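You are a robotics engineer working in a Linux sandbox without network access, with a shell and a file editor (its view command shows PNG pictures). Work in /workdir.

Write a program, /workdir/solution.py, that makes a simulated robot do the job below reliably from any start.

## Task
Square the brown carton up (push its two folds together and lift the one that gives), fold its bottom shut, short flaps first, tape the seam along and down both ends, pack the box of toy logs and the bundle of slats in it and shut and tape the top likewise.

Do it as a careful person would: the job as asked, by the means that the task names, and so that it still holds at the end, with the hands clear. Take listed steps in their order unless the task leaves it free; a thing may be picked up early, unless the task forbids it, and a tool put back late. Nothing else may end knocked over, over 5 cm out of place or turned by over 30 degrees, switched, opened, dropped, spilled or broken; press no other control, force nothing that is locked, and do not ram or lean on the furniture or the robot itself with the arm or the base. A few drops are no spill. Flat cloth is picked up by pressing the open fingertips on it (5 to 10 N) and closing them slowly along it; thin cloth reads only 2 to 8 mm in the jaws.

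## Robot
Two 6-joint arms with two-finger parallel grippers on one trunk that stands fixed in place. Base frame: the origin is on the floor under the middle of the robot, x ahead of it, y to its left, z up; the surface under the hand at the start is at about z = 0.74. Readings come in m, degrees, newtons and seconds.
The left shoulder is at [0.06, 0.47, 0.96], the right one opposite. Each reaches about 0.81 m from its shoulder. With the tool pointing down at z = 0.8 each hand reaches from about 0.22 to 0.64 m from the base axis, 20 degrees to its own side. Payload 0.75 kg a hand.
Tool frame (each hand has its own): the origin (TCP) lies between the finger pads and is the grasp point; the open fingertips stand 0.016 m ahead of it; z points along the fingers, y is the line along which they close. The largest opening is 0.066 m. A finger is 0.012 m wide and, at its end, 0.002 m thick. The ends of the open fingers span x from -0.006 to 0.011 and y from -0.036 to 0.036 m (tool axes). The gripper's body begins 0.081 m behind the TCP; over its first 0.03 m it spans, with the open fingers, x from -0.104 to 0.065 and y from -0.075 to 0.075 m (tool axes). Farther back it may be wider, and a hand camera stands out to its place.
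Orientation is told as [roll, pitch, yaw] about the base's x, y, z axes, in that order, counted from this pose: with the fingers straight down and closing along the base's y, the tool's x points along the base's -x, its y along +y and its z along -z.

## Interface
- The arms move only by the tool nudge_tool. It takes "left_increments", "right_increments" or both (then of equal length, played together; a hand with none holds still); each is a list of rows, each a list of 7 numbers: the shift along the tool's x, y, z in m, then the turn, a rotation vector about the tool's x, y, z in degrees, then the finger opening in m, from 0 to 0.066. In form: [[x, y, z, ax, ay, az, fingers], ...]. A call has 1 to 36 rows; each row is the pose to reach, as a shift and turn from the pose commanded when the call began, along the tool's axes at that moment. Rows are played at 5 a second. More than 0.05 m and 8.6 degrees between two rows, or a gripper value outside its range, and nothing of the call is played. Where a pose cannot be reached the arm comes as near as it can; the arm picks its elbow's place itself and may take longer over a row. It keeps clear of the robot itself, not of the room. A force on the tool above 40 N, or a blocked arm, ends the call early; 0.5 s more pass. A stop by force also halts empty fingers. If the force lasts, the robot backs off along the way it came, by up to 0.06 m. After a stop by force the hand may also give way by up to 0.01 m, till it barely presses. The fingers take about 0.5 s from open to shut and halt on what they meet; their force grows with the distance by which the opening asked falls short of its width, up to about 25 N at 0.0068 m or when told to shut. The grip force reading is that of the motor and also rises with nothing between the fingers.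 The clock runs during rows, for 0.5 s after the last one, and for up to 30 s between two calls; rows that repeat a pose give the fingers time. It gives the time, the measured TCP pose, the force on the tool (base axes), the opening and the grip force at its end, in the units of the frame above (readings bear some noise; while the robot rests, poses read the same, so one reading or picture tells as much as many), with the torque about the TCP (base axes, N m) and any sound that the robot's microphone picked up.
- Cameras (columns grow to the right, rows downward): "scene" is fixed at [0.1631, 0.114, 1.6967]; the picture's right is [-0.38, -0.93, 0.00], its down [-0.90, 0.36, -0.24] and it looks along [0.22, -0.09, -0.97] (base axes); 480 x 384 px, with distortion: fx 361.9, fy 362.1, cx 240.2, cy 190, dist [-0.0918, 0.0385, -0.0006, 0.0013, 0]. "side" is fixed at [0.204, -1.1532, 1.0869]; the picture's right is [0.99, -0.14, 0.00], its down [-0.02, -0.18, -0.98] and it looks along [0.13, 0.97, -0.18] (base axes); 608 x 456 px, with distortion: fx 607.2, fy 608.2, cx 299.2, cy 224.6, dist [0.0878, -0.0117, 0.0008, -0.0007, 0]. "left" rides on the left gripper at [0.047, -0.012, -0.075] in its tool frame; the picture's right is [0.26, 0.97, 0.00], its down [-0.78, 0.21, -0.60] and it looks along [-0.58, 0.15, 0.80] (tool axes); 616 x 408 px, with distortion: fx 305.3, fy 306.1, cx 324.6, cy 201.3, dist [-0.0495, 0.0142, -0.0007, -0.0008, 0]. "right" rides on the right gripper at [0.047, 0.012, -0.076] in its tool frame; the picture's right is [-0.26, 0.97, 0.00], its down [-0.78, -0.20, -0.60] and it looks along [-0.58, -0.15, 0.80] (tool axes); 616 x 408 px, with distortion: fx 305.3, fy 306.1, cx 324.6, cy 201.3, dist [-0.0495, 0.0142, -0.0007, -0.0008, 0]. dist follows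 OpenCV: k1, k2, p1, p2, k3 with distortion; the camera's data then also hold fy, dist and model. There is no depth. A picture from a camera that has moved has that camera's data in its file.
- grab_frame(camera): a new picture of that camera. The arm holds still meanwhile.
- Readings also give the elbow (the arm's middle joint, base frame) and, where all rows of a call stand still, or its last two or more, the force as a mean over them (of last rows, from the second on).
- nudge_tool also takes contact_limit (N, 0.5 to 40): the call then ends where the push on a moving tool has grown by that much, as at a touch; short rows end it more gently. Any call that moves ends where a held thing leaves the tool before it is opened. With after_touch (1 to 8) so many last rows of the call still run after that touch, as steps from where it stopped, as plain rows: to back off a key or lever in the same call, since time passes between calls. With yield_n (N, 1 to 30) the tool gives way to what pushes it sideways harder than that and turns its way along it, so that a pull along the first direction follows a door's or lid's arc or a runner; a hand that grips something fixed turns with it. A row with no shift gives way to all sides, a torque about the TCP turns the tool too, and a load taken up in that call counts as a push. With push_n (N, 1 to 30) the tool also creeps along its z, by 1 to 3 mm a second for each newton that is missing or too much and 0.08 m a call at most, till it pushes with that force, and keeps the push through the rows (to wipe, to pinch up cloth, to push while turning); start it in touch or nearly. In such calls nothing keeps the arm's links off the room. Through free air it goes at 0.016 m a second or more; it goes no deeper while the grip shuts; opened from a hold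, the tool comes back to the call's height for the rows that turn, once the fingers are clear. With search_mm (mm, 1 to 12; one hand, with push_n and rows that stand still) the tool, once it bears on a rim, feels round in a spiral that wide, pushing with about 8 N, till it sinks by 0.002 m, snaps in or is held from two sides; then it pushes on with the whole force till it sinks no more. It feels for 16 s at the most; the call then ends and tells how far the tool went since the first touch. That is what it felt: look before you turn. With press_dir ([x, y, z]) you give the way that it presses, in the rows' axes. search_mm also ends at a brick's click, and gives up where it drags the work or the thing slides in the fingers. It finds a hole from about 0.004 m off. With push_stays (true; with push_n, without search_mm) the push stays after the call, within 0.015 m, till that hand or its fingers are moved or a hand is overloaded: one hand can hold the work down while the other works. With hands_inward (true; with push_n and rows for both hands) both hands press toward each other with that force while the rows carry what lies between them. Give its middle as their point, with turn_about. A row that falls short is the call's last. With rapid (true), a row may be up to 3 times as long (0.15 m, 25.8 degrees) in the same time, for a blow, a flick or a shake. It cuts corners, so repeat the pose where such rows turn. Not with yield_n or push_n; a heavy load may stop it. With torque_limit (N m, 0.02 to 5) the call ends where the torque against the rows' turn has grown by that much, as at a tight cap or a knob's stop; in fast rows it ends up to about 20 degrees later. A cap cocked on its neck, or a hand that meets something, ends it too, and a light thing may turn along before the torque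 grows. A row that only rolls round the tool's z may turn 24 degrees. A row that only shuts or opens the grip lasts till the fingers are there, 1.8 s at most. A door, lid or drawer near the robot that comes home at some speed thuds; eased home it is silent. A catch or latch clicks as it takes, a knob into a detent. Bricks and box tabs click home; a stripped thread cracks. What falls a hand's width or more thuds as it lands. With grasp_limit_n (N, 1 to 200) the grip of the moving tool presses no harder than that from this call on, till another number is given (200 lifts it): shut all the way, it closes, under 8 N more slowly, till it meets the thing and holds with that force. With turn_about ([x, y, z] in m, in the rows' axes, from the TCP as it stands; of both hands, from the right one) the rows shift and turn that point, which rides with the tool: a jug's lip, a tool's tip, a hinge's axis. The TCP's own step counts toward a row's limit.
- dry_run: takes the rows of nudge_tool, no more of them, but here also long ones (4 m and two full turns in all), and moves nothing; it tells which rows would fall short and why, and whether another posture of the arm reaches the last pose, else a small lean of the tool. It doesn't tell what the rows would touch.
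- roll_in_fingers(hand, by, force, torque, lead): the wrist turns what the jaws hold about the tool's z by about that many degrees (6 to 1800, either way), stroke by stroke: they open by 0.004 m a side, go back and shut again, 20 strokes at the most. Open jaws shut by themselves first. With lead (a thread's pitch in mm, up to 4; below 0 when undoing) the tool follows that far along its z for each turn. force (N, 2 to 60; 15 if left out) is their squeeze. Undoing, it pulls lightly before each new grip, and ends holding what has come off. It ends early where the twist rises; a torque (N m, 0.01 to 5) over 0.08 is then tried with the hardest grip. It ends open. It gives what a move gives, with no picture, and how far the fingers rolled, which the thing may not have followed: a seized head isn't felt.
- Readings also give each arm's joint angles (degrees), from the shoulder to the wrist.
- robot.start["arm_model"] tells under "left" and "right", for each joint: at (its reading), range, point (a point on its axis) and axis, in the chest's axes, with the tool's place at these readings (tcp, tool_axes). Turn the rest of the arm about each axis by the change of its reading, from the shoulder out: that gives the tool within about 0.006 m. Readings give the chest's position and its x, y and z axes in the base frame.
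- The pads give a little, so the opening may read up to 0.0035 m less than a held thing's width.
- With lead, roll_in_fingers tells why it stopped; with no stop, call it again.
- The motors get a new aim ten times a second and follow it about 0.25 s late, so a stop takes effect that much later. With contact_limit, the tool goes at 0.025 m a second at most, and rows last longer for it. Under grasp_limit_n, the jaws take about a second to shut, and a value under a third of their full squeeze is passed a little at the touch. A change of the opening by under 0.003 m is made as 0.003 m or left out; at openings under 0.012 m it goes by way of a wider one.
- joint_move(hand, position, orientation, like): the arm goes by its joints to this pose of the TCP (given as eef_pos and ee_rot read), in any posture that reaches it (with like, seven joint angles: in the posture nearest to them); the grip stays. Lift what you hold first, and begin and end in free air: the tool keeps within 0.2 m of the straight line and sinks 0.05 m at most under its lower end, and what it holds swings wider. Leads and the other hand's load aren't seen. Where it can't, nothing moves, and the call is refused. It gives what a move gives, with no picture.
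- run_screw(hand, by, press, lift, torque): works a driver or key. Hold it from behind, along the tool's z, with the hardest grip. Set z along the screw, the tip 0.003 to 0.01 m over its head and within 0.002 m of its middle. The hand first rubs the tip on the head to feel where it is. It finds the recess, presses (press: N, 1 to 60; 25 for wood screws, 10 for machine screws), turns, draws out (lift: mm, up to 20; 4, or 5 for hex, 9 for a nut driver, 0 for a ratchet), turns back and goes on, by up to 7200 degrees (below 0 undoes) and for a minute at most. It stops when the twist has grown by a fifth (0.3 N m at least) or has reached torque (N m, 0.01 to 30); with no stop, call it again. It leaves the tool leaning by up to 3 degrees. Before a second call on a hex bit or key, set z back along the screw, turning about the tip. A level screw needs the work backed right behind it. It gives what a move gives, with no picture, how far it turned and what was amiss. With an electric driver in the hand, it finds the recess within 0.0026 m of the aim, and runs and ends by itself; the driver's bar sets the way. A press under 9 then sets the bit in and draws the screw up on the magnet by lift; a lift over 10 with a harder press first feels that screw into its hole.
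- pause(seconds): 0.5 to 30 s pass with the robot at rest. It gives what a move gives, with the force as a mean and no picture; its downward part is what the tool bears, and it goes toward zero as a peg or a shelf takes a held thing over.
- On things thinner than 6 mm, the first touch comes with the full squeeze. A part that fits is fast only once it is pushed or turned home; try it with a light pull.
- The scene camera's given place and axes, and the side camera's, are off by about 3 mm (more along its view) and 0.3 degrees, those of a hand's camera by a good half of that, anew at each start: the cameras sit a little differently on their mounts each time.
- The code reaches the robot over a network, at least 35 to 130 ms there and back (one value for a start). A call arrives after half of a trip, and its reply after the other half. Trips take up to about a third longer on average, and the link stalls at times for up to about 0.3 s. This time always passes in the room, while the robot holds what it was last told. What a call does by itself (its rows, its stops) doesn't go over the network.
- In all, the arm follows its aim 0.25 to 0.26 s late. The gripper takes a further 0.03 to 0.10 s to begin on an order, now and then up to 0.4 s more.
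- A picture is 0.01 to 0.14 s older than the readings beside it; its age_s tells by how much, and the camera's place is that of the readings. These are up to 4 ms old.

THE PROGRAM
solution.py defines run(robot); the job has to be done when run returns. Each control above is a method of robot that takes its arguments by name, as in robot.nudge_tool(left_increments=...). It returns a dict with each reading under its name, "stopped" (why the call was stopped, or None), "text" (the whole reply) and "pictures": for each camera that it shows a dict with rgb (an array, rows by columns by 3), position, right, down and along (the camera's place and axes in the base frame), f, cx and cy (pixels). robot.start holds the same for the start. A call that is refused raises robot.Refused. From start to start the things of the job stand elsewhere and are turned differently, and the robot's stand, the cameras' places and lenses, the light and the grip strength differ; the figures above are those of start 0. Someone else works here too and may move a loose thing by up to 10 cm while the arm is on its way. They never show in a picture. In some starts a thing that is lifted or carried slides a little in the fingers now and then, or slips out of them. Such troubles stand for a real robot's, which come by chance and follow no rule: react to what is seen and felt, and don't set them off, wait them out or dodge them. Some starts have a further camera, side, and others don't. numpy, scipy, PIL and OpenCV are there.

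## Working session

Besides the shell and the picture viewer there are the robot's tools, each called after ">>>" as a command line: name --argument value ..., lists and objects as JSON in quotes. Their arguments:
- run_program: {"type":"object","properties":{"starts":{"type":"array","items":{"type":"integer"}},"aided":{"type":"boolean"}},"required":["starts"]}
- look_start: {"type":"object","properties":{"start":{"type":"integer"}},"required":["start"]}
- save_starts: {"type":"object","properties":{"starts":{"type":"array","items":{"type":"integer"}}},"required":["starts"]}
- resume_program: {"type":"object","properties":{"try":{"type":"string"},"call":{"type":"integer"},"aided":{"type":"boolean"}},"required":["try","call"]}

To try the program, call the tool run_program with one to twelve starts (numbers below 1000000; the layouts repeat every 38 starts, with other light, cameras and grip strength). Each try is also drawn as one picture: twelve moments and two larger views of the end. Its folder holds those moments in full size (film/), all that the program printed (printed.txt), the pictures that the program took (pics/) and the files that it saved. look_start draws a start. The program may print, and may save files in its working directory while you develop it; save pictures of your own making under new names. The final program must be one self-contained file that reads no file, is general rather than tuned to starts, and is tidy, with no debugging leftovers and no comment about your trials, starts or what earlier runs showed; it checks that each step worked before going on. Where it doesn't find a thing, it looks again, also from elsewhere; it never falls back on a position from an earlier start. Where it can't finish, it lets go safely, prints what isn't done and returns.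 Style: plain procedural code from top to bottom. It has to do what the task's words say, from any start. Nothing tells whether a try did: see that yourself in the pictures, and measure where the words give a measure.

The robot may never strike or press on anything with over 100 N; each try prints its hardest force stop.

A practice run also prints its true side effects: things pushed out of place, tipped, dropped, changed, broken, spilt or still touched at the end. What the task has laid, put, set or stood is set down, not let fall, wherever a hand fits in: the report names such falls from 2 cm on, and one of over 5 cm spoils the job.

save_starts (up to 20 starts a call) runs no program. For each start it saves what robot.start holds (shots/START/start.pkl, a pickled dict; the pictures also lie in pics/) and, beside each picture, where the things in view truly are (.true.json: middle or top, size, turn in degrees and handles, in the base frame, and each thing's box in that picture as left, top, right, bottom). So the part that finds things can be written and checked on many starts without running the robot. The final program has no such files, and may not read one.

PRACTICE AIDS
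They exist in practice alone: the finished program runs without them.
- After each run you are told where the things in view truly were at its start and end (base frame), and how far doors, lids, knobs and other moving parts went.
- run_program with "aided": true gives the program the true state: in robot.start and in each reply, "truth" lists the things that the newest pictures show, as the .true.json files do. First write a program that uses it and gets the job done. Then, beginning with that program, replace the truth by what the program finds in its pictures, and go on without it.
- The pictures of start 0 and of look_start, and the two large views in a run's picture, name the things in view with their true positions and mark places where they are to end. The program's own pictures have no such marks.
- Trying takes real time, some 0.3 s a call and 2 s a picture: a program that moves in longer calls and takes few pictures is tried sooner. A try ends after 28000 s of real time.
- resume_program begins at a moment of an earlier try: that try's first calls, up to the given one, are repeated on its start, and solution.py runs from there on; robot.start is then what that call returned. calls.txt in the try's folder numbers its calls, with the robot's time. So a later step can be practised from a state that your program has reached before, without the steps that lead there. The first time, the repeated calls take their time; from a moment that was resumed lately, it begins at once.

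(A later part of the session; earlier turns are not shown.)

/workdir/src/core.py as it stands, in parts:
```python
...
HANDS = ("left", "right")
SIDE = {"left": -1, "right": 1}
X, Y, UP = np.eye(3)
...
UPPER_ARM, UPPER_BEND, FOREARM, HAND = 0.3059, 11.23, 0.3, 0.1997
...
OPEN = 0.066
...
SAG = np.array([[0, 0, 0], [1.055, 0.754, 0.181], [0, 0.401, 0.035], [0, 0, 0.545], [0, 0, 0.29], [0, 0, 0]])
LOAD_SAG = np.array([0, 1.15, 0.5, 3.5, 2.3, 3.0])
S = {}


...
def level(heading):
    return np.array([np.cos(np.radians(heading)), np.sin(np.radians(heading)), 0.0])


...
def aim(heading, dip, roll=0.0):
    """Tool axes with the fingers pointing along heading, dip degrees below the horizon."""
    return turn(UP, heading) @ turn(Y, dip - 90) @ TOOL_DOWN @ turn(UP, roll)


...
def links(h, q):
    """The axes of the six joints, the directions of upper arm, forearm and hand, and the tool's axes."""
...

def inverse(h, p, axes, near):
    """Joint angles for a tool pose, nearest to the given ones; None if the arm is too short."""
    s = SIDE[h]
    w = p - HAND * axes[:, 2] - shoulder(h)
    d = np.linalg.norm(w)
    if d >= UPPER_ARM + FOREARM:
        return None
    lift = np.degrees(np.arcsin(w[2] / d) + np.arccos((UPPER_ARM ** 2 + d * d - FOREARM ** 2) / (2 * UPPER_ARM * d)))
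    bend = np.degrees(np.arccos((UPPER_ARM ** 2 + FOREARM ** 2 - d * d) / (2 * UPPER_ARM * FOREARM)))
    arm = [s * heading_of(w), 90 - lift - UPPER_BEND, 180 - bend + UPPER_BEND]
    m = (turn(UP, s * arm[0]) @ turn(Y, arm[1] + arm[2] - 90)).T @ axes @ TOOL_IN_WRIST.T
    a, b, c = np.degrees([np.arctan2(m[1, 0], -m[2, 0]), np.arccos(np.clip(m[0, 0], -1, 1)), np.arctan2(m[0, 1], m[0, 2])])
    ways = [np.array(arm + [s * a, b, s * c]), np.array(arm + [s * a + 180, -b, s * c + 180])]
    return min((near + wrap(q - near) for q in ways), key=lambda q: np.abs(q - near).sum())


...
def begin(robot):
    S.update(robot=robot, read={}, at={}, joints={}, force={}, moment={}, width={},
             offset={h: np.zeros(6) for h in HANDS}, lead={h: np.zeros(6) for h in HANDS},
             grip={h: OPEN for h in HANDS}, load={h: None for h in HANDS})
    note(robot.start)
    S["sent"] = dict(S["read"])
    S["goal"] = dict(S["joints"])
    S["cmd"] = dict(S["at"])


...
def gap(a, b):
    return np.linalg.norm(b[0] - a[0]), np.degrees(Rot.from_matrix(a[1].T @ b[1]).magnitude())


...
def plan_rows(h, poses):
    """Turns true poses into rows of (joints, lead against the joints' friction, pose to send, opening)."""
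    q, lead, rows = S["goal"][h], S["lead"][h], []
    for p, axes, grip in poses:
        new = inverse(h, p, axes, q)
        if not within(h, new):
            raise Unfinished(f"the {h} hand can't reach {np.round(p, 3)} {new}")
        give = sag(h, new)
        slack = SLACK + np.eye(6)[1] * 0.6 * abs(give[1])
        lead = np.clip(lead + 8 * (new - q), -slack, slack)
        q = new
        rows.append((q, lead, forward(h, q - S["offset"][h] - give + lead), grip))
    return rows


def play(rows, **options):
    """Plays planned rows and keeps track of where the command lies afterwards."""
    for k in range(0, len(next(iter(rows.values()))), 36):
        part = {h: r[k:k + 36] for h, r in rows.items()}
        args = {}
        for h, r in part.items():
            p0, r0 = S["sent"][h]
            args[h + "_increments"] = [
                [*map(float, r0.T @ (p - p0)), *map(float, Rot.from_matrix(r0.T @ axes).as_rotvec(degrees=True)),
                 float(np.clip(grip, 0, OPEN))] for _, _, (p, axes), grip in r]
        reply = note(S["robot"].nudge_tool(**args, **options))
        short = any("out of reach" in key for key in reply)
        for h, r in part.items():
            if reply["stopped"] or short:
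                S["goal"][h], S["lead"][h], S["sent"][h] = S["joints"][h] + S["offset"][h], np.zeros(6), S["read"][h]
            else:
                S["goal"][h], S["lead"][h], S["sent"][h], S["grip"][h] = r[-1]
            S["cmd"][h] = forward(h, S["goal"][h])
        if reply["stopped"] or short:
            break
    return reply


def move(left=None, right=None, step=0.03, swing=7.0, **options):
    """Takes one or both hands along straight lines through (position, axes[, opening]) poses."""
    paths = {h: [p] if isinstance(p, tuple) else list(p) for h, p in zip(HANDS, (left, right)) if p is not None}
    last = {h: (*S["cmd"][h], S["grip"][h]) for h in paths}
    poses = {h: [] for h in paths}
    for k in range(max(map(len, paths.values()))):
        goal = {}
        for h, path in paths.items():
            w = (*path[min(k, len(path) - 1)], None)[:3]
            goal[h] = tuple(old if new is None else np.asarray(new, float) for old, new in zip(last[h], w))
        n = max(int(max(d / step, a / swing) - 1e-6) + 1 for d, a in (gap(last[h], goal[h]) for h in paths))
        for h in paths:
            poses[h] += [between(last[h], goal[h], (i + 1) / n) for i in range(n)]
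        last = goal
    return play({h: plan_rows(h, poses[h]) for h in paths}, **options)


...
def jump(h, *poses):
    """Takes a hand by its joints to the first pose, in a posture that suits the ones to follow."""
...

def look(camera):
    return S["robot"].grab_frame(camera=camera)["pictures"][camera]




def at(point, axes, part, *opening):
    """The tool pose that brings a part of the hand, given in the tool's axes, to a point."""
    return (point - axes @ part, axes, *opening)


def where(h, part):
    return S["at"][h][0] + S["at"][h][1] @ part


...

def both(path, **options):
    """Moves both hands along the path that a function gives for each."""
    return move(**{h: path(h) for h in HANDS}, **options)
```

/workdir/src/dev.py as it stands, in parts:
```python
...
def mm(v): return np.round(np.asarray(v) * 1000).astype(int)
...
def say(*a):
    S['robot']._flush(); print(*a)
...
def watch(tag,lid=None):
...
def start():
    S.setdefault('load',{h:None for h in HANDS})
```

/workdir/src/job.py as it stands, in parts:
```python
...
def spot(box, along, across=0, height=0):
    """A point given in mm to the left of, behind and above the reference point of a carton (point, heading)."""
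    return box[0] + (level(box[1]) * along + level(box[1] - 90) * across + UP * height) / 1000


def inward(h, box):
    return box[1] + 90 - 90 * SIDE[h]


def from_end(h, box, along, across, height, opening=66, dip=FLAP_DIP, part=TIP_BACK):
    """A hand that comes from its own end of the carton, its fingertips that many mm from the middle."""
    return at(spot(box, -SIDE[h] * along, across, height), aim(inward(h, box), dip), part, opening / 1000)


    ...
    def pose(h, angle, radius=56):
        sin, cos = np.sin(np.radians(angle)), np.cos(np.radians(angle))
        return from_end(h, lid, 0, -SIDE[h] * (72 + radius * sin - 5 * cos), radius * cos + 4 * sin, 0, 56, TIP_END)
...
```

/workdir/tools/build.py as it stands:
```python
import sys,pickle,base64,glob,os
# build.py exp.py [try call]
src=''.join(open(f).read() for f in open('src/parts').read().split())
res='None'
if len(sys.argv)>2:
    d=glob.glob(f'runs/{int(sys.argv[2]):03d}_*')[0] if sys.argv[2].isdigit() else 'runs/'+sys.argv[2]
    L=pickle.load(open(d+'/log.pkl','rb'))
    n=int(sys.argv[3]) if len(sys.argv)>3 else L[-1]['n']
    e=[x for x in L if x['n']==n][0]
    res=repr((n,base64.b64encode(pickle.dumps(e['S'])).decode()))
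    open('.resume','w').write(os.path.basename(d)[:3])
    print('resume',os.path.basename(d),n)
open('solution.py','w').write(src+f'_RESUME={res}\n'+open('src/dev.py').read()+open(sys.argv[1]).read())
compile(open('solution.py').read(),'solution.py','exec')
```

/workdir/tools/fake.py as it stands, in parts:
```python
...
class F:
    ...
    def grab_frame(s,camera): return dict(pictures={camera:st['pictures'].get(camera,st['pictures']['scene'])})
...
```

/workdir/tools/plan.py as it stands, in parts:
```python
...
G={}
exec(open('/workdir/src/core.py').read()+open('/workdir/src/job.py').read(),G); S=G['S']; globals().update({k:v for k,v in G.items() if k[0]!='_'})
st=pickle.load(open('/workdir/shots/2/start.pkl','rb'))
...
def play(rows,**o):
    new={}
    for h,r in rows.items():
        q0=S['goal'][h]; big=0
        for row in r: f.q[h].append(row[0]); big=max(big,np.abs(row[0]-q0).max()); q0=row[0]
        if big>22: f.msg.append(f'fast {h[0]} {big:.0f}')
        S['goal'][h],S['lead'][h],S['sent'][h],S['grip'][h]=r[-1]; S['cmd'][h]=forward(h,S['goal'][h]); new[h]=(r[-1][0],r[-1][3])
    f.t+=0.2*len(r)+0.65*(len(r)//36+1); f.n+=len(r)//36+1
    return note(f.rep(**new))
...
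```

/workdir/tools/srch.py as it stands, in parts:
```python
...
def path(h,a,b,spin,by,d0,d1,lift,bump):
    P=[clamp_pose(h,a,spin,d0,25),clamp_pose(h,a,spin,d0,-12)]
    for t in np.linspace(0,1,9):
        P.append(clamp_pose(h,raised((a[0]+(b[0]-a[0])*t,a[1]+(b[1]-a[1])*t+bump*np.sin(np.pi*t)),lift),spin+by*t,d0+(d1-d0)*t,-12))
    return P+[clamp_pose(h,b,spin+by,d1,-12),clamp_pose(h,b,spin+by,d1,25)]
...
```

View /workdir/v/a.png

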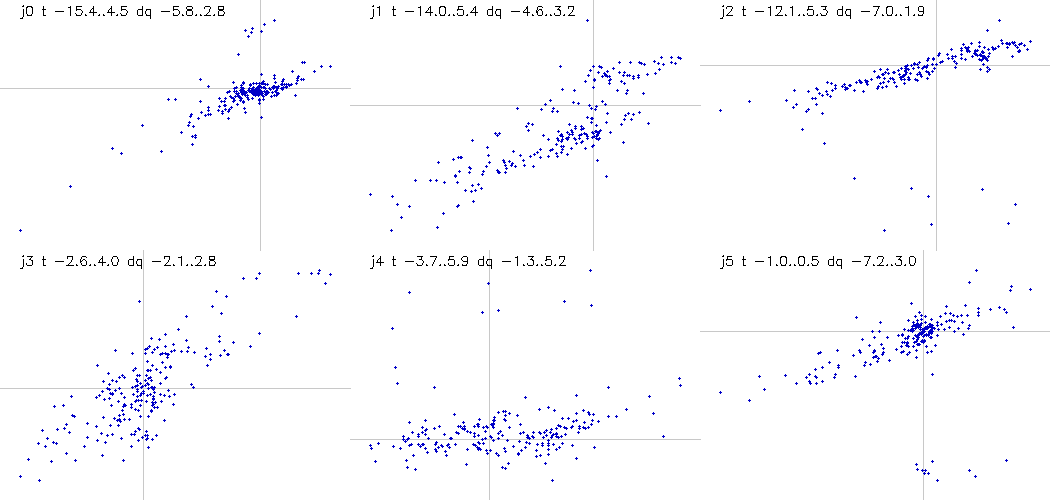

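```bash
cd /workdir && python3 - <<'E'
s=open('src/core.py').read()
s=s.replace('''LOAD_SAG = np.array([0, 1.15, 0.5, 3.5, 2.3, 3.0])
''','''LOAD_SAG = np.array([0, 1.15, 0.5, 3.5, 2.3, 3.0])
SOFTNESS = np.array([0.26, 0.3, 0.18, 0.7, 0.2, 3.0])
''')
s=s.replace('''def inverse(h,''','''def strain(h, q, push):
    """By how many degrees each joint has to be led on for the tool to push with the given force."""
    joints, limbs, _ = links(h, q)
    levers = np.cumsum((np.array([[UPPER_ARM], [FOREARM], [HAND]]) * limbs)[::-1], axis=0)[[2, 2, 1, 0, 0, 0]]
    return SOFTNESS * np.sum(joints * np.cross(levers, push), axis=1)


def inverse(h,''')
s=s.replace('''grip={h: OPEN for h in HANDS}, load''','''grip={h: OPEN for h in HANDS}, push={h: np.zeros(3) for h in HANDS}, load''')
s=s.replace("for p, axes, grip in poses:","for p, axes, grip, push in poses:")
s=s.replace("- give + lead), grip))","- give + lead + strain(h, q, push)), grip, push))")
s=s.replace("for _, _, (p, axes), grip in r]","for _, _, (p, axes), grip, _ in r]")
s=s.replace('''np.zeros(6), S["read"][h]
''','''np.zeros(6), S["read"][h]
                S["push"][h] = np.zeros(3)
''')
s=s.replace('S["sent"][h], S["grip"][h] = r[-1]','S["sent"][h], S["grip"][h], S["push"][h] = r[-1]')
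s=s.replace('(*S["cmd"][h], S["grip"][h]) for h in paths}','(*S["cmd"][h], S["grip"][h], S["push"][h]) for h in paths}')
s=s.replace('''            w = (*path[min(k, len(path) - 1)], None)[:3]
''','''            w = path[min(k, len(path) - 1)]
            w = (*w, None, np.zeros(3)) if len(w) == 2 else (*w, np.zeros(3))[:4]
''')
s=s.replace('''        n = max(int(max(d / step, a / swing) - 1e-6) + 1 for d, a in (gap(last[h], goal[h]) for h in paths))
''','''        n = max(int(max(np.divide(gap(last[h], goal[h]), (step, swing)).max(),
                        np.linalg.norm(goal[h][3] - last[h][3]) / 8) - 1e-6) + 1 for h in paths)
''')
s=s.replace("(position, axes[, opening]) poses","(position, axes[, opening[, push]]) poses")
s=s.replace("def look(camera):\n    return S[\"robot\"].grab_frame(camera=camera)[\"pictures\"][camera]\n\n\n\n","def look(camera):\n    return S[\"robot\"].grab_frame(camera=camera)[\"pictures\"][camera]\n\n")
s=s.replace('''def both(''','''def pressing(pose, newtons):
    return (*pose[:3], -UP * newtons)


def both(''')
open('src/core.py','w').write(s)
d=open('src/dev.py').read()
d=d.replace("    S.setdefault('load',{h:None for h in HANDS})","    S.setdefault('load',{h:None for h in HANDS}); S.setdefault('push',{h:np.zeros(3) for h in HANDS})")
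open('src/dev.py','w').write(d)
p=open('tools/plan.py').read()
p=p.replace("S['sent'][h],S['grip'][h]=r[-1]","S['sent'][h],S['grip'][h],S['push'][h]=r[-1]")
open('tools/plan.py','w').write(p)
E
cat > exp/f4.py <<'E'
FLAP_DIP=45
def rp(h, lid, finger, along, across, height, roll, opening, force=0):
    part = np.array([0.008 if finger < 0 else 0.002, finger * opening / 2000, 0.016])
    return pressing(at(spot(lid, -SIDE[h] * along, -SIDE[h]*across, height), aim(inward(h, lid), FLAP_DIP, roll), part, opening / 1000),force)
def experiment():
    global WATCH
    WATCH='side'
    lid=(np.array([0.364,-0.132,0.902]),131)
    def rolled(*rows): return lambda h: [rp(h, lid, *row) for row in rows]
    def two(*rows): return lambda h: [pressing(from_end(h,lid,a,0,z,56,FLAP_DIP),f) for a,z,f in rows]
    for h in HANDS: jump(h, *two((170,110,0),(140,50,0))(h),rp(h, lid, -1, 89, 32, -20, 90, 66))
    both(two((135,50,0)), step=0.02)
    both(two((107,50,0),(87,42,0)), step=0.006); watch('a')
    both(two((77,24,1)), step=0.006); watch('b')
    both(two((77,5,4)), step=0.006); watch('c')
    both(two((82,-12,7)), step=0.006); watch('d')
    for h in HANDS:
        move(**{h:two((85,10,0),(100,35,0),(135,50,0))(h)+rolled((-1,135,34,50,0,66),(-1,95,34,42,0,66))(h)},step=0.015); watch('e')
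        move(**{h:rolled((-1,80,32,24,0,66),(-1,80,32,5,0,66,4),(-1,89,32,-18,0,66,10))(h)},step=0.006); watch('f')
    for w in ((-14,20,66,20),(-10,40,66,22),(-8,55,66,24),(-7,65,66,24),(-6,75,62,24),(-6,90,52,24)):
        both(rolled((-1,89,32,*w)),step=0.003,swing=3); watch(str(w))
    look('scene')
    for w in ((1,75,32,31,90,40,3),(1,86,32,30,90,42,4),(1,86,32,28,90,66,4),(1,74,32,14,90,66,7),(1,70,32,2,90,66,14)):
        both(rolled(w),step=0.004,swing=3); watch(str(w))
    look('scene')
    move(left=[rp('left',lid,1,74,32,30,90,66),rp('left',lid,1,110,32,70,90,66),from_end('left',lid,110,0,70,66,45),from_end('left',lid,62,0,55,66,50)],step=0.015); watch('up')
    move(left=[pressing(from_end('left',lid,58,0,1,66,50),20)],step=0.006); watch('down')
    move(right=[rp('right',lid,1,80,32,30,90,66),rp('right',lid,1,160,32,100,90,66)],step=0.015); watch('shut')
    look('scene')
E
python3 tools/build.py exp/f4.py 42 28 && python3 tools/fake.py | tail -5
```

```text
resume 042_start2 28
ROW TOO LONG left [-0.0024  0.0362 -0.0349 -3.4469 -0.6485 -0.3472  0.066 ]
fake time 53 ok
left [ 62.   5.  74. -48.  16. -47.] [ 75.  37. 103. -20.  41.  53.]
right [   6.   18.   55.   42.   81. -130.] [ 20.  35. 100.  46. 111. -31.]
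```

```bash
cd /workdir && python3 - <<'E'
s=open('src/core.py').read()
s=s.replace('''    return play({h: plan_rows(h, poses[h]) for h in paths}, **options)
''','''    rows = {h: plan_rows(h, poses[h]) for h in paths}
    for h in rows:
        sent = [S["sent"][h]] + [row[2] for row in rows[h]]
        if step > 0.002 and any(d > 0.048 or a > 8.4 for d, a in map(gap, sent, sent[1:])):
            return move(left, right, 0.7 * step, 0.7 * swing, **options)
    return play(rows, **options)
''')
open('src/core.py','w').write(s)
E
python3 tools/build.py exp/f4.py 42 28 && python3 tools/fake.py | tail -5
```

```text
resume 042_start2 28
fake time 56 ok
left [ 62.   5.  74. -48.  16. -47.] [ 75.  37. 103. -20.  41.  53.]
right [   6.   18.   55.   42.   81. -130.] [ 20.  35. 100.  46. 111. -31.]
```

>>> resume_program --try "042_start2" --call 28 --aided true

```text
start 2: the program ran to its end; ended at 121 s after 50 calls; force stops 0; side effects: order carton right bottom is still touched; order carton back bottom is still touched; picture: runs/047_start2/film.png
truly, at the start (base frame, m): brown carton middle [0.437, -0.01, 0.742], turned -90.0 degrees; box of toy logs middle [0.446, 0.238, 0.761], turned 2.0 degrees; brown carton inside top [0.397, -0.01, 0.813], turned -90.0 degrees; bundle of slats middle [0.542, 0.18, 0.755], turned 0.0 degrees; brown carton front bottom flap middle [0.356, -0.01, 0.742], turned to 0.0 degrees (shut 90.0, open 0.0); brown carton left bottom flap middle [0.36, 0.025, 0.748], turned to 0.0 degrees (shut 90.0, open 0.0); brown carton back bottom flap middle [0.356, -0.15, 0.751], turned to 0.0 degrees (shut 90.0, open 0.0); brown carton left wall middle [0.437, 0.025, 0.748], turned to 2.0 degrees (shut 90.0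, open 0.0); brown carton back wall middle [0.437, -0.15, 0.751], turned to 178.0 degrees (shut 90.0, open 0.0); brown carton left top flap middle [0.514, 0.025, 0.748], turned to 0.0 degrees (shut 90.0, open 0.0); brown carton front top flap middle [0.518, -0.01, 0.742], turned to 0.0 degrees (shut 90.0, open 0.0); brown carton back top flap middle [0.518, -0.15, 0.751], turned to 0.0 degrees (shut 90.0, open 0.0); red tape gun middle [0.456, -0.364, 0.769], turned 0.0 degrees; carton leaflet middle [0.741, -0.08, 0.873], turned -90.0 degrees
truly, at the end (base frame, m): brown carton middle [0.184, -0.07, 0.85], turned -91.0 degrees; box of toy logs middle [0.446, 0.238, 0.761], turned 2.0 degrees; brown carton inside top [0.254, -0.071, 0.892], turned -91.0 degrees; bundle of slats middle [0.542, 0.18, 0.755], turned 0.0 degrees; brown carton back bottom flap middle [0.319, -0.075, 0.937], turned to 7.7 degrees (shut 90.0, open 0.0); brown carton back wall middle [0.327, -0.075, 0.856], turned to 91.4 degrees (shut 90.0, open 0.0); brown carton right bottom flap middle [0.253, -0.144, 0.899], turned to 82.4 degrees (shut 90.0, open 0.0); brown carton left bottom flap middle [0.253, -0.001, 0.898], turned to 84.6 degrees (shut 90.0, open 0.0); brown carton right wall middle [0.255, -0.18, 0.853], turned to 88.6 degrees (shut 90.0, open 0.0); brown carton front bottom flap middle [0.18, -0.07, 0.931], turned to 0.3 degrees (shut 90.0, open 0.0); brown carton back top flap middle [0.331, -0.075, 0.775], turned to -0.1 degrees (shut 90.0, open 0.0); brown carton left wall middle [0.257, 0.034, 0.853], turned to 88.6 degrees (shut 90.0, open 0.0); brown carton right top flap middle [0.258, -0.178, 0.776], turned to 2.4 degrees (shut 90.0, open 0.0); brown carton left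 top flap middle [0.26, 0.023, 0.777], turned to 17.6 degrees (shut 90.0, open 0.0); brown carton front top flap middle [0.188, -0.071, 0.768], turned to 1.3 degrees (shut 90.0, open 0.0); red tape gun middle [0.456, -0.364, 0.769], turned 0.0 degrees
truly, parts that move: brown carton front bottom flap turns from 90 (shut) to 0 (open) degrees: 0 at the start, 0 to 0.8 on the way, 0.3 at the end; brown carton left bottom flap turns from 90 (shut) to 0 (open) degrees: 0 at the start, 0 to 147.1 on the way, 84.6 at the end; brown carton back bottom flap turns from 90 (shut) to 0 (open) degrees: 0 at the start, -1.7 to 14.9 on the way, 7.7 at the end; brown carton left wall turns from 90 (shut) to 0 (open) degrees: 2 at the start, 2 to 92.6 on the way, 88.6 at the end; brown carton back wall turns from 90 (shut) to 0 (open) degrees: 178 at the start, 87.4 to 178 on the way, 91.4 at the end; brown carton left top flap turns from 90 (shut) to 0 (open) degrees: 0 at the start, 0 to 38.9 on the way, 17.6 at the end; brown carton front top flap turns from 90 (shut) to 0 (open) degrees: 0 at the start, -1 to 1.9 on the way, 1.3 at the end; brown carton back top flap turns from 90 (shut) to 0 (open) degrees: 0 at the start, -1.5 to 2.8 on the way, -0.1 at the end
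```

```bash
cd /workdir && cut -c1-230 runs/047_start2/log.txt
```

```text
#29 t59 | l [249  3 1035] e[0 3 6] a0.8 F[-3 10 -3] w64.3
#30 t61 | r [478 -265 1037] e[-2 -1 8] a0.7 F[-15 -2 -5] w66.1
#31 t63 | l [271 -26 969] e[-1 0 0] a0.0 F[-3 9 -1] w55.3 | r [457 -237 968] e[0 1 -1] a0.2 F[14 2 0] w55.4
#32 t66 | l [302 -62 962] e[-1 0 1] a0.5 F[-6 13 1] w55.1 | r [428 -205 963] e[3 -3 2] a0.8 F[14 0 2] w55.4
  pic 33 a lb=29 rb=26 bb=0 fb=1 lw=89 | C[ 362 -132  856] y131
#34 t67 | l [310 -71 951] e[0 -2 8] a1.1 F[-3 9 5] w55.3 | r [419 -193 948] e[0 1 5] a0.8 F[3 0 9] w55.6
  pic 35 b rb=47 lb=44 bb=0 fb=1 lw=89 | C[ 363 -132  856] y131
#36 t68 | l [311 -71 927] e[1 -1 3] a0.8 F[1 -5 8] w55.3 | r [417 -190 927] e[-1 4 3] a0.7 F[2 1 8] w55.4
  pic 37 c rb=75 lb=76 bb=0 fb=1 bt=1 lw=89 | C[ 364 -131  856] y131
#38 t70 | l [308 -65 901] e[1 1 -6] a0.3 F[3 -4 10] w55.3 | r [419 -197 904] e[-3 1 -3] a0.6 F[1 2 8] w55.4
  pic 39 d rb=115 lb=126 bb=0 fb=1 lw=89 | C[ 364 -131  856] y131
#40 t75 | l [349 -11 960] e[0 1 -1] a0.2 F[-4 9 -1] w64.3
  pic 41 e rb=117 lb=71 bb=0 fb=1 lw=87 | C[ 371 -140  865] y132
#42 t78 | l [353 -23 910] e[2 -5 9] a2.6 F[4 -8 17] w64.4
  pic 43 f rb=123 lb=126 bb=0 fb=1 ft=1 lw=87 | C[ 370 -143  860] y132
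#44 t82 | r [381 -252 960] e[1 0 -1] a0.2 F[11 2 -1] w65.5
  pic 45 e lb=138 rb=69 bb=0 fb=1 ft=1 lw=87 | C[ 350 -120  877] y130
#46 t85 | r [374 -249 892] e[-3 -2 -9] a1.3 F[3 1 3] w65.5
  pic 47 f lb=129 rb=69 bb=-2 fb=1 bt=1 ft=-1 lw=87 | C[ 338 -110  859] y127
#48 t87 | l [349 -24 892] e[-4  3 -21] a5.2 F[-5 8 12] w64.1 | r [371 -242 896] e[-4 -5 -17] a2.7 F[-3 -1 -4] w65.5
  pic 49 (-14, 20, 66, 20) rb=69 lb=131 bb=1 fb=1 lt=3 bt=1 ft=2 lw=87 | C[ 322 -116  862] y117
#50 t89 | l [343 -35 897] e[-8  2 -26] a5.3 F[-5 9 15] w64.1 | r [373 -233 904] e[-5 -6 -19] a3.1 F[-4 -1 -4] w65.5
  pic 51 (-10, 40, 66, 22) lb=133 bb=3 rb=69 fb=1 lt=25 bt=3 ft=1 lw=88 | C[ 284 -116  853] y96
#52 t91 | l [345 -38 894] e[-1  6 -34] a8.7 F[0 2 13] w64.6 | r [375 -227 902] e[-6 -7 -25] a3.9 F[-10 -3  0] w65.5
  pic 53 (-8, 55, 66, 24) lb=147 bb=1 rb=69 fb=1 lt=39 bt=1 rt=1 ft=1 lw=87 | C[ 262 -108  848] y79
#54 t92 | l [346 -39 896] e[-1 0 0] a0.1 F[1 -1 3] w63.9 | r [378 -224 904] e[0 0 0] a0.1 F[-1 0 0] w65.5 stopped in row 4 (left hand): the arm was blocked (hand on something outside); the commanded pose is now the measured one
  pic 55 (-7, 65, 66, 24) lb=143 bb=1 rb=69 fb=1 lt=35 bt=1 ft=1 lw=87 | C[ 266 -108  849] y80
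#56 t96 | l [337 -45 910] e[0  8 -20] a2.7 F[1 1 3] w62.3 | r [386 -218 919] e[-4 -7 -11] a1.9 F[-6 -3 -3] w62.5
  pic 57 (-6, 75, 62, 24) bb=6 lb=124 rb=69 fb=1 lt=22 rt=1 ft=1 lw=89 | C[268 -88 853] y84
#58 t99 | l [341 -42 910] e[-1 0 0] a0.1 F[2 -2 2] w52.0 | r [394 -218 905] e[0 0 0] a0.1 F[-3 -1 -1] w51.5 stopped in row 5 (left hand): the held thing left the tool; the commanded pose is now the measured one
  pic 59 (-6, 90, 52, 24) bb=15 lb=122 rb=69 fb=0 lt=24 rt=1 ft=1 lw=93 | C[264 -87 851] y80
#61 t102 | l [318 -38 938] e[-3 -1 8] a0.8 F[3 -10 -1] w39.8 | r [409 -227 935] e[1 0 5] a0.9 F[0 0 -4] w39.4
  pic 62 (1, 75, 32, 31, 90, 40, 3) bb=9 lb=100 rb=69 fb=0 lt=22 ft=1 rt=1 lw=90 | C[258 -77 858] y81
#63 t103 | l [312 -30 937] e[-1 -2 9] a1.0 F[4 -10  0] w40.3 | r [415 -236 932] e[1 0 4] a0.6 F[-10 -2  0] w42.5
  pic 64 (1, 86, 32, 30, 90, 42, 4) bb=9 lb=99 rb=69 fb=0 lt=24 ft=1 rt=1 lw=90 | C[255 -70 856] y84
#65 t105 | l [308 -22 930] e[1 -1 12] a1.2 F[4 -9 1] w66.1 | r [422 -243 922] e[1 0 4] a0.8 F[-11 -2  0] w65.5
  pic 66 (1, 86, 32, 28, 90, 66, 4) bb=5 lb=100 rb=69 fb=0 lt=21 ft=1 lw=89 | C[248 -64 851] y91
#67 t106 | l [319 -31 919] e[3 -1 15] a1.9 F[-2 9 11] w66.1 | r [413 -234 904] e[1 -1 0] a0.5 F[3 0 2] w65.5
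  pic 68 (1, 74, 32, 14, 90, 66, 7) bb=9 lb=108 rb=70 fb=0 bt=-1 lt=18 rt=4 ft=1 lw=90 | C[252 -70 852] y92
#69 t108 | l [323 -36 918] e[5 -2 26] a3.2 F[-6 14 24] w66.1 | r [408 -233 886] e[-2 -2 -6] a1.0 F[2 0 4] w65.5
  pic 70 (1, 70, 32, 2, 90, 66, 14) bb=12 lb=109 rb=70 fb=0 bt=-2 lt=18 rt=6 ft=1 lw=91 | C[256 -73 853] y92
#72 t115 | l [319 -83 987] e[-2 -1 12] a1.3 F[-5 12 -2] w66.1
  pic 73 up bb=3 rb=69 lb=85 fb=0 bt=-1 lt=18 ft=1 lw=88 | C[256 -66 852] y89
#74 t118 | l [323 -84 925] e[0 1 4] a2.7 F[1 -5 24] w65.9
  pic 75 down bb=7 rb=82 lb=85 fb=0 rt=2 lt=18 ft=1 lw=89 | C[256 -73 852] y89
#76 t121 | r [469 -298 999] e[0 1 9] a1.0 F[-14  0 -3] w65.5
  pic 77 shut bb=8 rb=82 lb=85 fb=0 rt=2 lt=18 ft=1 lw=89 | C[256 -73 853] y89
```

```bash
cd /workdir && python3 - <<'E'
s=open('exp/f4.py').read()
a=s.index("    for h in HANDS:\n        move"); b=s.index("    look('scene')")
s=s[:a]+'''    both(two((85,-22,9)), step=0.006); watch('d2')
    both(lambda h:two((82,10,0),(100,35,0),(135,50,0))(h),step=0.012); watch('e')
    both(rolled((-1,135,34,50,0,66),(-1,100,34,40,0,66),(-1,86,32,24,15,66)),step=0.015); watch('e2')
    both(rolled((-1,86,32,5,25,66,2),(-1,89,32,-10,30,66,10)),step=0.006); watch('f')
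    for w in ((-10,40,66,22),(-8,55,66,24),(-7,65,66,24),(-6,75,62,24),(-6,90,52,24)):
        both(rolled((-1,89,32,*w)),step=0.003,swing=3); watch(str(w))
'''+s[b:]
a=s.index("    for h in HANDS: jump"); b=s.index("    both(two((85,-22,9))")
s=s[:a]+s[b:]
open('exp/f5.py','w').write(s)
E
python3 tools/build.py exp/f5.py 47 39 && python3 tools/fake.py | tail -5
```

```text
resume 047_start2 39
fake time 35 ok
left [ 63.  14.  74. -48.  17. -47.] [ 73.  37. 103. -20.  41.  56.]
right [   6.   20.   67.   42.   83. -123.] [ 19.  36.  98.  45. 106. -31.]
```

>>> resume_program --try "047_start2" --call 39 --aided true

```text
start 2: the program ran to its end; ended at 106 s after 37 calls; force stops 2, the hardest at 44 N; side effects: order carton right bottom is still touched; picture: runs/048_start2/film.png
truly, at the start (base frame, m): brown carton middle [0.437, -0.01, 0.742], turned -90.0 degrees; box of toy logs middle [0.446, 0.238, 0.761], turned 2.0 degrees; brown carton inside top [0.397, -0.01, 0.813], turned -90.0 degrees; bundle of slats middle [0.542, 0.18, 0.755], turned 0.0 degrees; brown carton front bottom flap middle [0.356, -0.01, 0.742], turned to 0.0 degrees (shut 90.0, open 0.0); brown carton left bottom flap middle [0.36, 0.025, 0.748], turned to 0.0 degrees (shut 90.0, open 0.0); brown carton back bottom flap middle [0.356, -0.15, 0.751], turned to 0.0 degrees (shut 90.0, open 0.0); brown carton left wall middle [0.437, 0.025, 0.748], turned to 2.0 degrees (shut 90.0, open 0.0); brown carton back wall middle [0.437, -0.15, 0.751], turned to 178.0 degrees (shut 90.0, open 0.0); brown carton left top flap middle [0.514, 0.025, 0.748], turned to 0.0 degrees (shut 90.0, open 0.0); brown carton front top flap middle [0.518, -0.01, 0.742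], turned to 0.0 degrees (shut 90.0, open 0.0); brown carton back top flap middle [0.518, -0.15, 0.751], turned to 0.0 degrees (shut 90.0, open 0.0); red tape gun middle [0.456, -0.364, 0.769], turned 0.0 degrees; carton leaflet middle [0.741, -0.08, 0.873], turned -90.0 degrees
truly, at the end (base frame, m): brown carton middle [0.386, -0.29, 0.89], turned -36.0 degrees; box of toy logs middle [0.446, 0.238, 0.761], turned 2.0 degrees; brown carton inside top [0.419, -0.224, 0.924], turned -36.0 degrees; bundle of slats middle [0.542, 0.18, 0.755], turned 0.0 degrees; brown carton right bottom flap middle [0.472, -0.262, 0.954], turned to 84.6 degrees (shut 90.0, open 0.0); brown carton right wall middle [0.51, -0.292, 0.924], turned to 89.9 degrees (shut 90.0, open 0.0); brown carton front bottom flap middle [0.378, -0.257, 0.96], turned to 32.8 degrees (shut 90.0, open 0.0); brown carton left wall middle [0.349, -0.173, 0.85], turned to 89.9 degrees (shut 90.0, open 0.0); brown carton left bottom flap middle [0.364, -0.183, 0.905], turned to 84.6 degrees (shut 90.0, open 0.0); brown carton back bottom flap middle [0.442, -0.173, 0.956], turned to 32.3 degrees (shut 90.0, open 0.0); brown carton right top flap middle [0.53, -0.31, 0.852], turned to 0.8 degrees (shut 90.0, open 0.0); brown carton back wall middle [0.473, -0.176, 0.885], turned to 90.1 degrees (shut 90.0, open 0.0); brown carton left top flap middle [0.369, -0.192, 0.777], turned to 0.0 degrees (shut 90.0, open 0.0); brown carton front top flap middle [0.408, -0.309, 0.813], turned to 0.6 degrees (shut 90.0, open 0.0); brown carton back top flap middle [0.494, -0.195, 0.808], turned to -0.3 degrees (shut 90.0, open 0.0); red tape gun middle [0.472, -0.38, 0.769], turned -1.0 degrees
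truly, parts that move: brown carton front bottom flap turns from 90 (shut) to 0 (open) degrees: 0 at the start, 0 to 64.4 on the way, 32.8 at the end; brown carton left bottom flap turns from 90 (shut) to 0 (open) degrees: 0 at the start, 0 to 125.6 on the way, 84.6 at the end; brown carton back bottom flap turns from 90 (shut) to 0 (open) degrees: 0 at the start, 0 to 65.2 on the way, 32.3 at the end; brown carton left wall turns from 90 (shut) to 0 (open) degrees: 2 at the start, 2 to 91.2 on the way, 89.9 at the end; brown carton back wall turns from 90 (shut) to 0 (open) degrees: 178 at the start, 88.8 to 178 on the way, 90.1 at the end; brown carton left top flap turns from 90 (shut) to 0 (open) degrees: 0 at the start, 0 to 0 on the way, 0 at the end; brown carton front top flap turns from 90 (shut) to 0 (open) degrees: 0 at the start, -2.1 to 0.8 on the way, 0.6 at the end; brown carton back top flap turns from 90 (shut) to 0 (open) degrees: 0 at the start, -0.3 to 3.4 on the way, -0.3 at the end
```

```bash
cd /workdir && cut -c1-230 runs/048_start2/log.txt
```

```text
#40 t71 | l [308 -66 901] e[3 -2 4] a1.0 F[3 -7 18] w55.3 | r [419 -198 898] e[-5 3 1] a0.6 F[0 2 16] w55.4
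  pic 41 d2 rb=125 lb=125 bb=0 fb=1 lw=89 | C[ 363 -132  856] y131
#42 t74 | l [272 -26 969] e[0 0 0] a0.2 F[3 -10 -1] w55.3 | r [455 -238 969] e[-1 0 0] a0.3 F[-13 -2 -2] w55.4
  pic 43 e lb=68 rb=65 bb=0 fb=1 lw=89 | C[ 362 -130  856] y131
#44 t76 | l [354 -27 949] e[-1 0 0] a0.2 F[-4 10 -1] w66.1 | r [374 -239 949] e[0 -1 0] a0.2 F[4 1 2] w65.5
  pic 45 e2 rb=65 lb=68 bb=0 fb=1 lw=89 | C[ 362 -130  856] y131
#46 t78 | l [351 -33 919] e[0 -1 0] a0.9 F[0 -1 19] w65.0 | r [375 -232 920] e[-1 0 0] a0.7 F[0 0 14] w64.6
  pic 47 f rb=116 lb=117 bb=0 fb=1 ft=1 lw=89 | C[ 362 -130  856] y131
#48 t80 | l [350 -37 922] e[0 0 -1] a3.3 F[-1 3 24] w64.1 | r [377 -226 922] e[-1 1 -1] a2.2 F[-9 -3 20] w64.3
  pic 49 (-10, 40, 66, 22) rb=116 lb=116 bb=2 fb=5 lw=89 | C[ 362 -130  856] y131
#50 t82 | l [348 -43 925] e[2 1 -3] a6.2 F[-3 6 24] w64.8 | r [379 -219 925] e[-2 1 -2] a5.1 F[-9 -3 20] w65.3
  pic 51 (-8, 55, 66, 24) rb=114 lb=114 bb=14 fb=19 bt=2 lw=89 | C[ 362 -128  856] y131
#52 t83 | l [344 -49 927] e[1 0 -3] a4.9 F[-1 5 24] w64.3 | r [381 -214 927] e[-4 1 -3] a3.7 F[-5 -1 22] w64.6
  pic 53 (-7, 65, 66, 24) rb=113 lb=113 bb=30 fb=33 bt=3 ft=-1 lw=90 | C[ 361 -129  856] y130
#54 t85 | l [342 -52 927] e[4 0 -3] a2.8 F[3 -3 25] w60.7 | r [384 -209 926] e[-7 3 -4] a2.9 F[-9 -1 21] w60.1
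  pic 55 (-6, 75, 62, 24) rb=112 lb=112 bb=43 fb=45 bt=3 ft=-1 lw=91 | C[ 361 -128  856] y129
#56 t87 | l [330 -56 921] e[2 -2 -4] a0.4 F[7 -11 25] w49.1 | r [393 -205 921] e[-6 4 -4] a2.0 F[-10  1 21] w51.1
  pic 57 (-6, 90, 52, 24) rb=113 lb=112 bb=65 fb=64 bt=2 ft=-1 lw=91 | C[ 361 -129  856] y129
#59 t89 | l [321 -36 928] e[0 1 -2] a0.1 F[5 -8 -1] w41.0 | r [405 -227 926] e[-2 1 -4] a1.2 F[-2 1 2] w40.0
  pic 60 (1, 75, 32, 31, 90, 40, 3) rb=91 lb=87 fb=64 bb=39 bt=2 lw=91 | C[ 356 -143  856] y137
#61 t90 | l [313 -26 921] e[0 2 -8] a0.7 F[5 -10 -2] w41.0 | r [414 -236 928] e[-1 1 -1] a0.6 F[-12 -2  4] w42.7
  pic 62 (1, 86, 32, 30, 90, 42, 4) rb=88 lb=87 fb=61 bb=34 bt=2 lw=91 | C[ 357 -148  856] y140
#63 t92 | l [307 -19 911] e[0 3 -7] a0.9 F[5 -8 -2] w66.1 | r [422 -239 932] e[1 4 14] a2.0 F[-8 -3 18] w64.3
  pic 64 (1, 86, 32, 28, 90, 66, 4) rb=106 fb=57 lb=89 bb=33 bt=3 ft=-2 lw=87 | C[ 364 -160  866] y144
#65 t93 | l [310 -26 916] e[0 0 0] a0.1 F[-2 -1 5] w65.9 | r [424 -243 931] e[0 0 0] a0.1 F[-6 -3 4] w65.3 stopped in row 5 (right hand): the force on the tool passed its limit at 42 N (the readings are from after the stop); the c
  pic 66 (1, 74, 32, 14, 90, 66, 7) rb=114 fb=58 lb=89 bb=32 bt=2 ft=-1 lw=87 | C[ 366 -164  869] y144
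#67 t96 | l [314 -29 918] e[0 0 0] a0.1 F[-4 5 4] w65.9 | r [427 -245 929] e[0 0 0] a0.1 F[-4 -3 5] w65.3 stopped in row 9 (right hand): the force on the tool passed its limit at 44 N (the readings are from after the stop); the co
  pic 68 (1, 70, 32, 2, 90, 66, 14) rb=118 fb=60 lb=89 bb=32 bt=2 ft=-2 lw=87 | C[ 370 -164  870] y144
#70 t101 | l [319 -81 987] e[-1 1 12] a1.4 F[-5 12 -3] w66.1
  pic 71 up rb=113 lb=89 fb=59 bb=32 ft=-2 bt=3 lw=88 | C[ 370 -162  869] y143
#72 t103 | l [325 -81 920] e[2 4 -1] a1.2 F[-2 4 25] w66.1
  pic 73 down lb=89 rb=109 bb=32 fb=54 bt=1 ft=-1 lw=87 | C[ 371 -164  856] y144
#74 t106 | r [468 -297 998] e[-1 2 8] a1.2 F[-13 -1 -2] w66.1
  pic 75 shut rb=85 fb=33 lb=85 bb=32 rt=1 ft=1 lw=90 | C[ 430 -232  887] y144
```

```bash
cd /workdir && cat > exp/f6.py <<'E'
def rp(h, lid, finger, along, across, height, roll, opening, force=0, dip=45):
    part = np.array([0.008 if finger < 0 else 0.002, finger * opening / 2000, 0.016])
    return pressing(at(spot(lid, -SIDE[h] * along, -SIDE[h]*across, height), aim(inward(h, lid), dip, roll), part, opening / 1000),force)
def experiment():
    global WATCH
    WATCH='side'
    lid=(np.array([0.364,-0.132,0.902]),131)
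    def rolled(*rows): return lambda h: [rp(h, lid, *row) for row in rows]
    for h in HANDS:
        p=where(h,np.array([0.002,S['width'][h]/2,0.016]))-lid[0]; say(h,mm([p@level(131),p@level(41),p[2]]))
    for w in ((52,37,24,90,46,16,55),(52,37,23,90,46,14,65),(52,37,22,90,52,12,72),(54,37,20,90,66,10,74),(54,35,10,90,66,12,74),(54,34,1,90,66,16,74)):
        both(rolled((1,*w)),step=0.004,swing=3); watch(str(w))
    look('scene')
    move(left=[rp('left',lid,1,54,34,40,90,66,0,74),rp('left',lid,1,70,32,70,90,66,0,65),from_end('left',lid,70,0,75,66,50),from_end('left',lid,62,0,55,66,50)],step=0.015); watch('up')
    move(left=[from_end('left',lid,58,0,30,66,50),pressing(from_end('left',lid,58,0,1,66,50),20)],step=0.006); watch('down')
    move(right=[rp('right',lid,1,54,34,30,90,66,0,74),rp('right',lid,1,160,32,100,90,66,0,60)],step=0.015); watch('shut')
    look('scene')
E
python3 tools/build.py exp/f6.py 48 58 && python3 tools/fake.py | tail -5
```

```text
resume 048_start2 58
fake time 22 ok
left [ 63.  27.  61. -23.  33. -77.] [69. 42. 83. -4. 67. 33.]
right [ 10.  18.  69.  20.  70. -28.] [ 28.  27.  96.  37. 100. -16.]
```

>>> resume_program --try "048_start2" --call 58 --aided true

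```text
start 2: the program ran to its end; ended at 113 s after 21 calls; force stops 0; side effects: order carton back bottom is still touched; order carton front bottom is still touched; picture: runs/049_start2/film.png
truly, at the start (base frame, m): brown carton middle [0.437, -0.01, 0.742], turned -90.0 degrees; box of toy logs middle [0.446, 0.238, 0.761], turned 2.0 degrees; brown carton inside top [0.397, -0.01, 0.813], turned -90.0 degrees; bundle of slats middle [0.542, 0.18, 0.755], turned 0.0 degrees; brown carton front bottom flap middle [0.356, -0.01, 0.742], turned to 0.0 degrees (shut 90.0, open 0.0); brown carton left bottom flap middle [0.36, 0.025, 0.748], turned to 0.0 degrees (shut 90.0, open 0.0); brown carton back bottom flap middle [0.356, -0.15, 0.751], turned to 0.0 degrees (shut 90.0, open 0.0); brown carton left wall middle [0.437, 0.025, 0.748], turned to 2.0 degrees (shut 90.0, open 0.0); brown carton back wall middle [0.437, -0.15, 0.751], turned to 178.0 degrees (shut 90.0, open 0.0); brown carton left top flap middle [0.514, 0.025, 0.748], turned to 0.0 degrees (shut 90.0, open 0.0); brown carton front top flap middle [0.518, -0.01, 0.742], turned to 0.0 degrees (shut 90.0, open 0.0); brown carton back top flap middle [0.518, -0.15, 0.751], turned to 0.0 degrees (shut 90.0, open 0.0); red tape gun middle [0.456, -0.364, 0.769], turned 0.0 degrees; carton leaflet middle [0.741, -0.08, 0.873], turned -90.0 degrees
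truly, at the end (base frame, m): brown carton middle [0.302, -0.161, 0.856], turned -51.0 degrees; box of toy logs middle [0.446, 0.238, 0.761], turned 2.0 degrees; brown carton inside top [0.358, -0.116, 0.896], turned -51.0 degrees; bundle of slats middle [0.542, 0.18, 0.755], turned 0.0 degrees; brown carton left bottom flap middle [0.314, -0.059, 0.898], turned to 90.0 degrees (shut 90.0, open 0.0); brown carton front bottom flap middle [0.33, -0.139, 0.902], turned to 90.3 degrees (shut 90.0, open 0.0); brown carton back bottom flap middle [0.385, -0.091, 0.902], turned to 90.3 degrees (shut 90.0, open 0.0); brown carton left wall middle [0.291, -0.031, 0.856], turned to 91.3 degrees (shut 90.0, open 0.0); brown carton back wall middle [0.413, -0.069, 0.856], turned to 88.7 degrees (shut 90.0, open 0.0); brown carton right bottom flap middle [0.401, -0.171, 0.898], turned to 90.0 degrees (shut 90.0, open 0.0); brown carton left top flap middle [0.291, -0.031, 0.779], turned to -0.0 degrees (shut 90.0, open 0.0); brown carton right wall middle [0.424, -0.198, 0.856], turned to 91.3 degrees (shut 90.0, open 0.0); brown carton front top flap middle [0.302, -0.161, 0.775], turned to -1.2 degrees (shut 90.0, open 0.0); brown carton back top flap middle [0.412, -0.07, 0.775], turned to 2.0 degrees (shut 90.0, open 0.0); brown carton right top flap middle [0.424, -0.199, 0.779], turned to -0.0 degrees (shut 90.0, open 0.0); red tape gun middle [0.456, -0.364, 0.769], turned 0.0 degrees
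truly, parts that move: brown carton front bottom flap turns from 90 (shut) to 0 (open) degrees: 0 at the start, 0 to 90.4 on the way, 90.3 at the end; brown carton left bottom flap turns from 90 (shut) to 0 (open) degrees: 0 at the start, 0 to 142.2 on the way, 90 at the end; brown carton back bottom flap turns from 90 (shut) to 0 (open) degrees: 0 at the start, 0 to 90.3 on the way, 90.3 at the end; brown carton left wall turns from 90 (shut) to 0 (open) degrees: 2 at the start, 2 to 92.1 on the way, 91.3 at the end; brown carton back wall turns from 90 (shut) to 0 (open) degrees: 178 at the start, 87.9 to 178 on the way, 88.7 at the end; brown carton left top flap turns from 90 (shut) to 0 (open) degrees: 0 at the start, 0 to 0 on the way, -0 at the end; brown carton front top flap turns from 90 (shut) to 0 (open) degrees: 0 at the start, -3.6 to 0.8 on the way, -1.2 at the end; brown carton back top flap turns from 90 (shut) to 0 (open) degrees: 0 at the start, -0.2 to 5 on the way, 2 at the end
```

```bash
cd /workdir && cut -c1-230 runs/049_start2/log.txt
```

```text
left [51 26 25]
right [-46 -29  27]
#59 t89 | l [331 -56 916] e[-7 -7 -10] a1.2 F[-5 0 7] w46.4 | r [387 -211 921] e[-4 4 -5] a1.2 F[10 8 7] w45.2
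  pic 60 (52, 37, 24, 90, 46, 16, 55) lb=123 rb=109 bb=76 fb=69 bt=2 ft=-1 lw=92 | C[ 359 -128  856] y128
#61 t91 | l [335 -55 919] e[-3 -6 -11] a1.5 F[-4 0 4] w49.7 | r [386 -212 925] e[-3 3 -5] a0.6 F[8 6 9] w45.0
  pic 62 (52, 37, 23, 90, 46, 14, 65) lb=130 bb=83 fb=70 bt=5 ft=-2 lw=87 | C[ 360 -122  860] y128
#63 t93 | l [336 -48 921] e[-1  0 -10] a0.7 F[-4 8 6] w57.8 | r [387 -215 925] e[-4 2 -7] a1.2 F[7 6 6] w51.1
  pic 64 (52, 37, 22, 90, 52, 12, 72) lb=111 rb=89 bb=77 fb=69 bt=4 ft=-3 lw=89 | C[ 361 -118  856] y128
#65 t95 | l [332 -40 925] e[1 1 -3] a0.3 F[9 -14  6] w66.1 | r [391 -220 923] e[-5 3 -6] a1.3 F[-4 2 6] w66.1
  pic 66 (54, 37, 20, 90, 66, 10, 74) lb=89 rb=88 bb=72 fb=69 bt=4 ft=-3 lw=91 | C[ 359 -114  856] y128
#67 t96 | l [331 -42 924] e[1 1 6] a0.6 F[3 -4 31] w65.9 | r [393 -220 910] e[-5 2 -9] a1.8 F[-2 0 9] w66.1
  pic 68 (54, 35, 10, 90, 66, 12, 74) lb=101 bb=73 fb=89 bt=2 ft=-1 lw=91 | C[ 358 -116  856] y128
#69 t97 | l [334 -44 918] e[5 -1 8] a1.5 F[4 -5 25] w64.1 | r [395 -218 908] e[-4 3 -1] a1.3 F[4 1 27] w66.1
  pic 70 (54, 34, 1, 90, 66, 16, 74) lb=142 bb=82 bt=5 ft=-3 lw=91 | C[ 360 -114  856] y128
#72 t105 | l [315 -73 993] e[0 -1 0] a0.2 F[-2 8 0] w66.1
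#73 t107 | l [321 -82 975] e[0 0 1] a0.2 F[-5 10 -2] w66.1
  pic 74 up bb=44 ft=-4 bt=4 lw=91 | C[ 359 -112  856] y128
#75 t110 | l [323 -85 922] e[0 1 1] a0.3 F[-4 6 37] w65.9
  pic 76 down ft=-3 bt=4 lw=91 | C[ 359 -113  856] y128
#77 t112 | r [471 -300 1001] e[0 0 1] a0.3 F[-13 -2 -3] w66.1
  pic 78 shut ft=-1 bt=2 lw=91 | C[ 358 -115  856] y128
```

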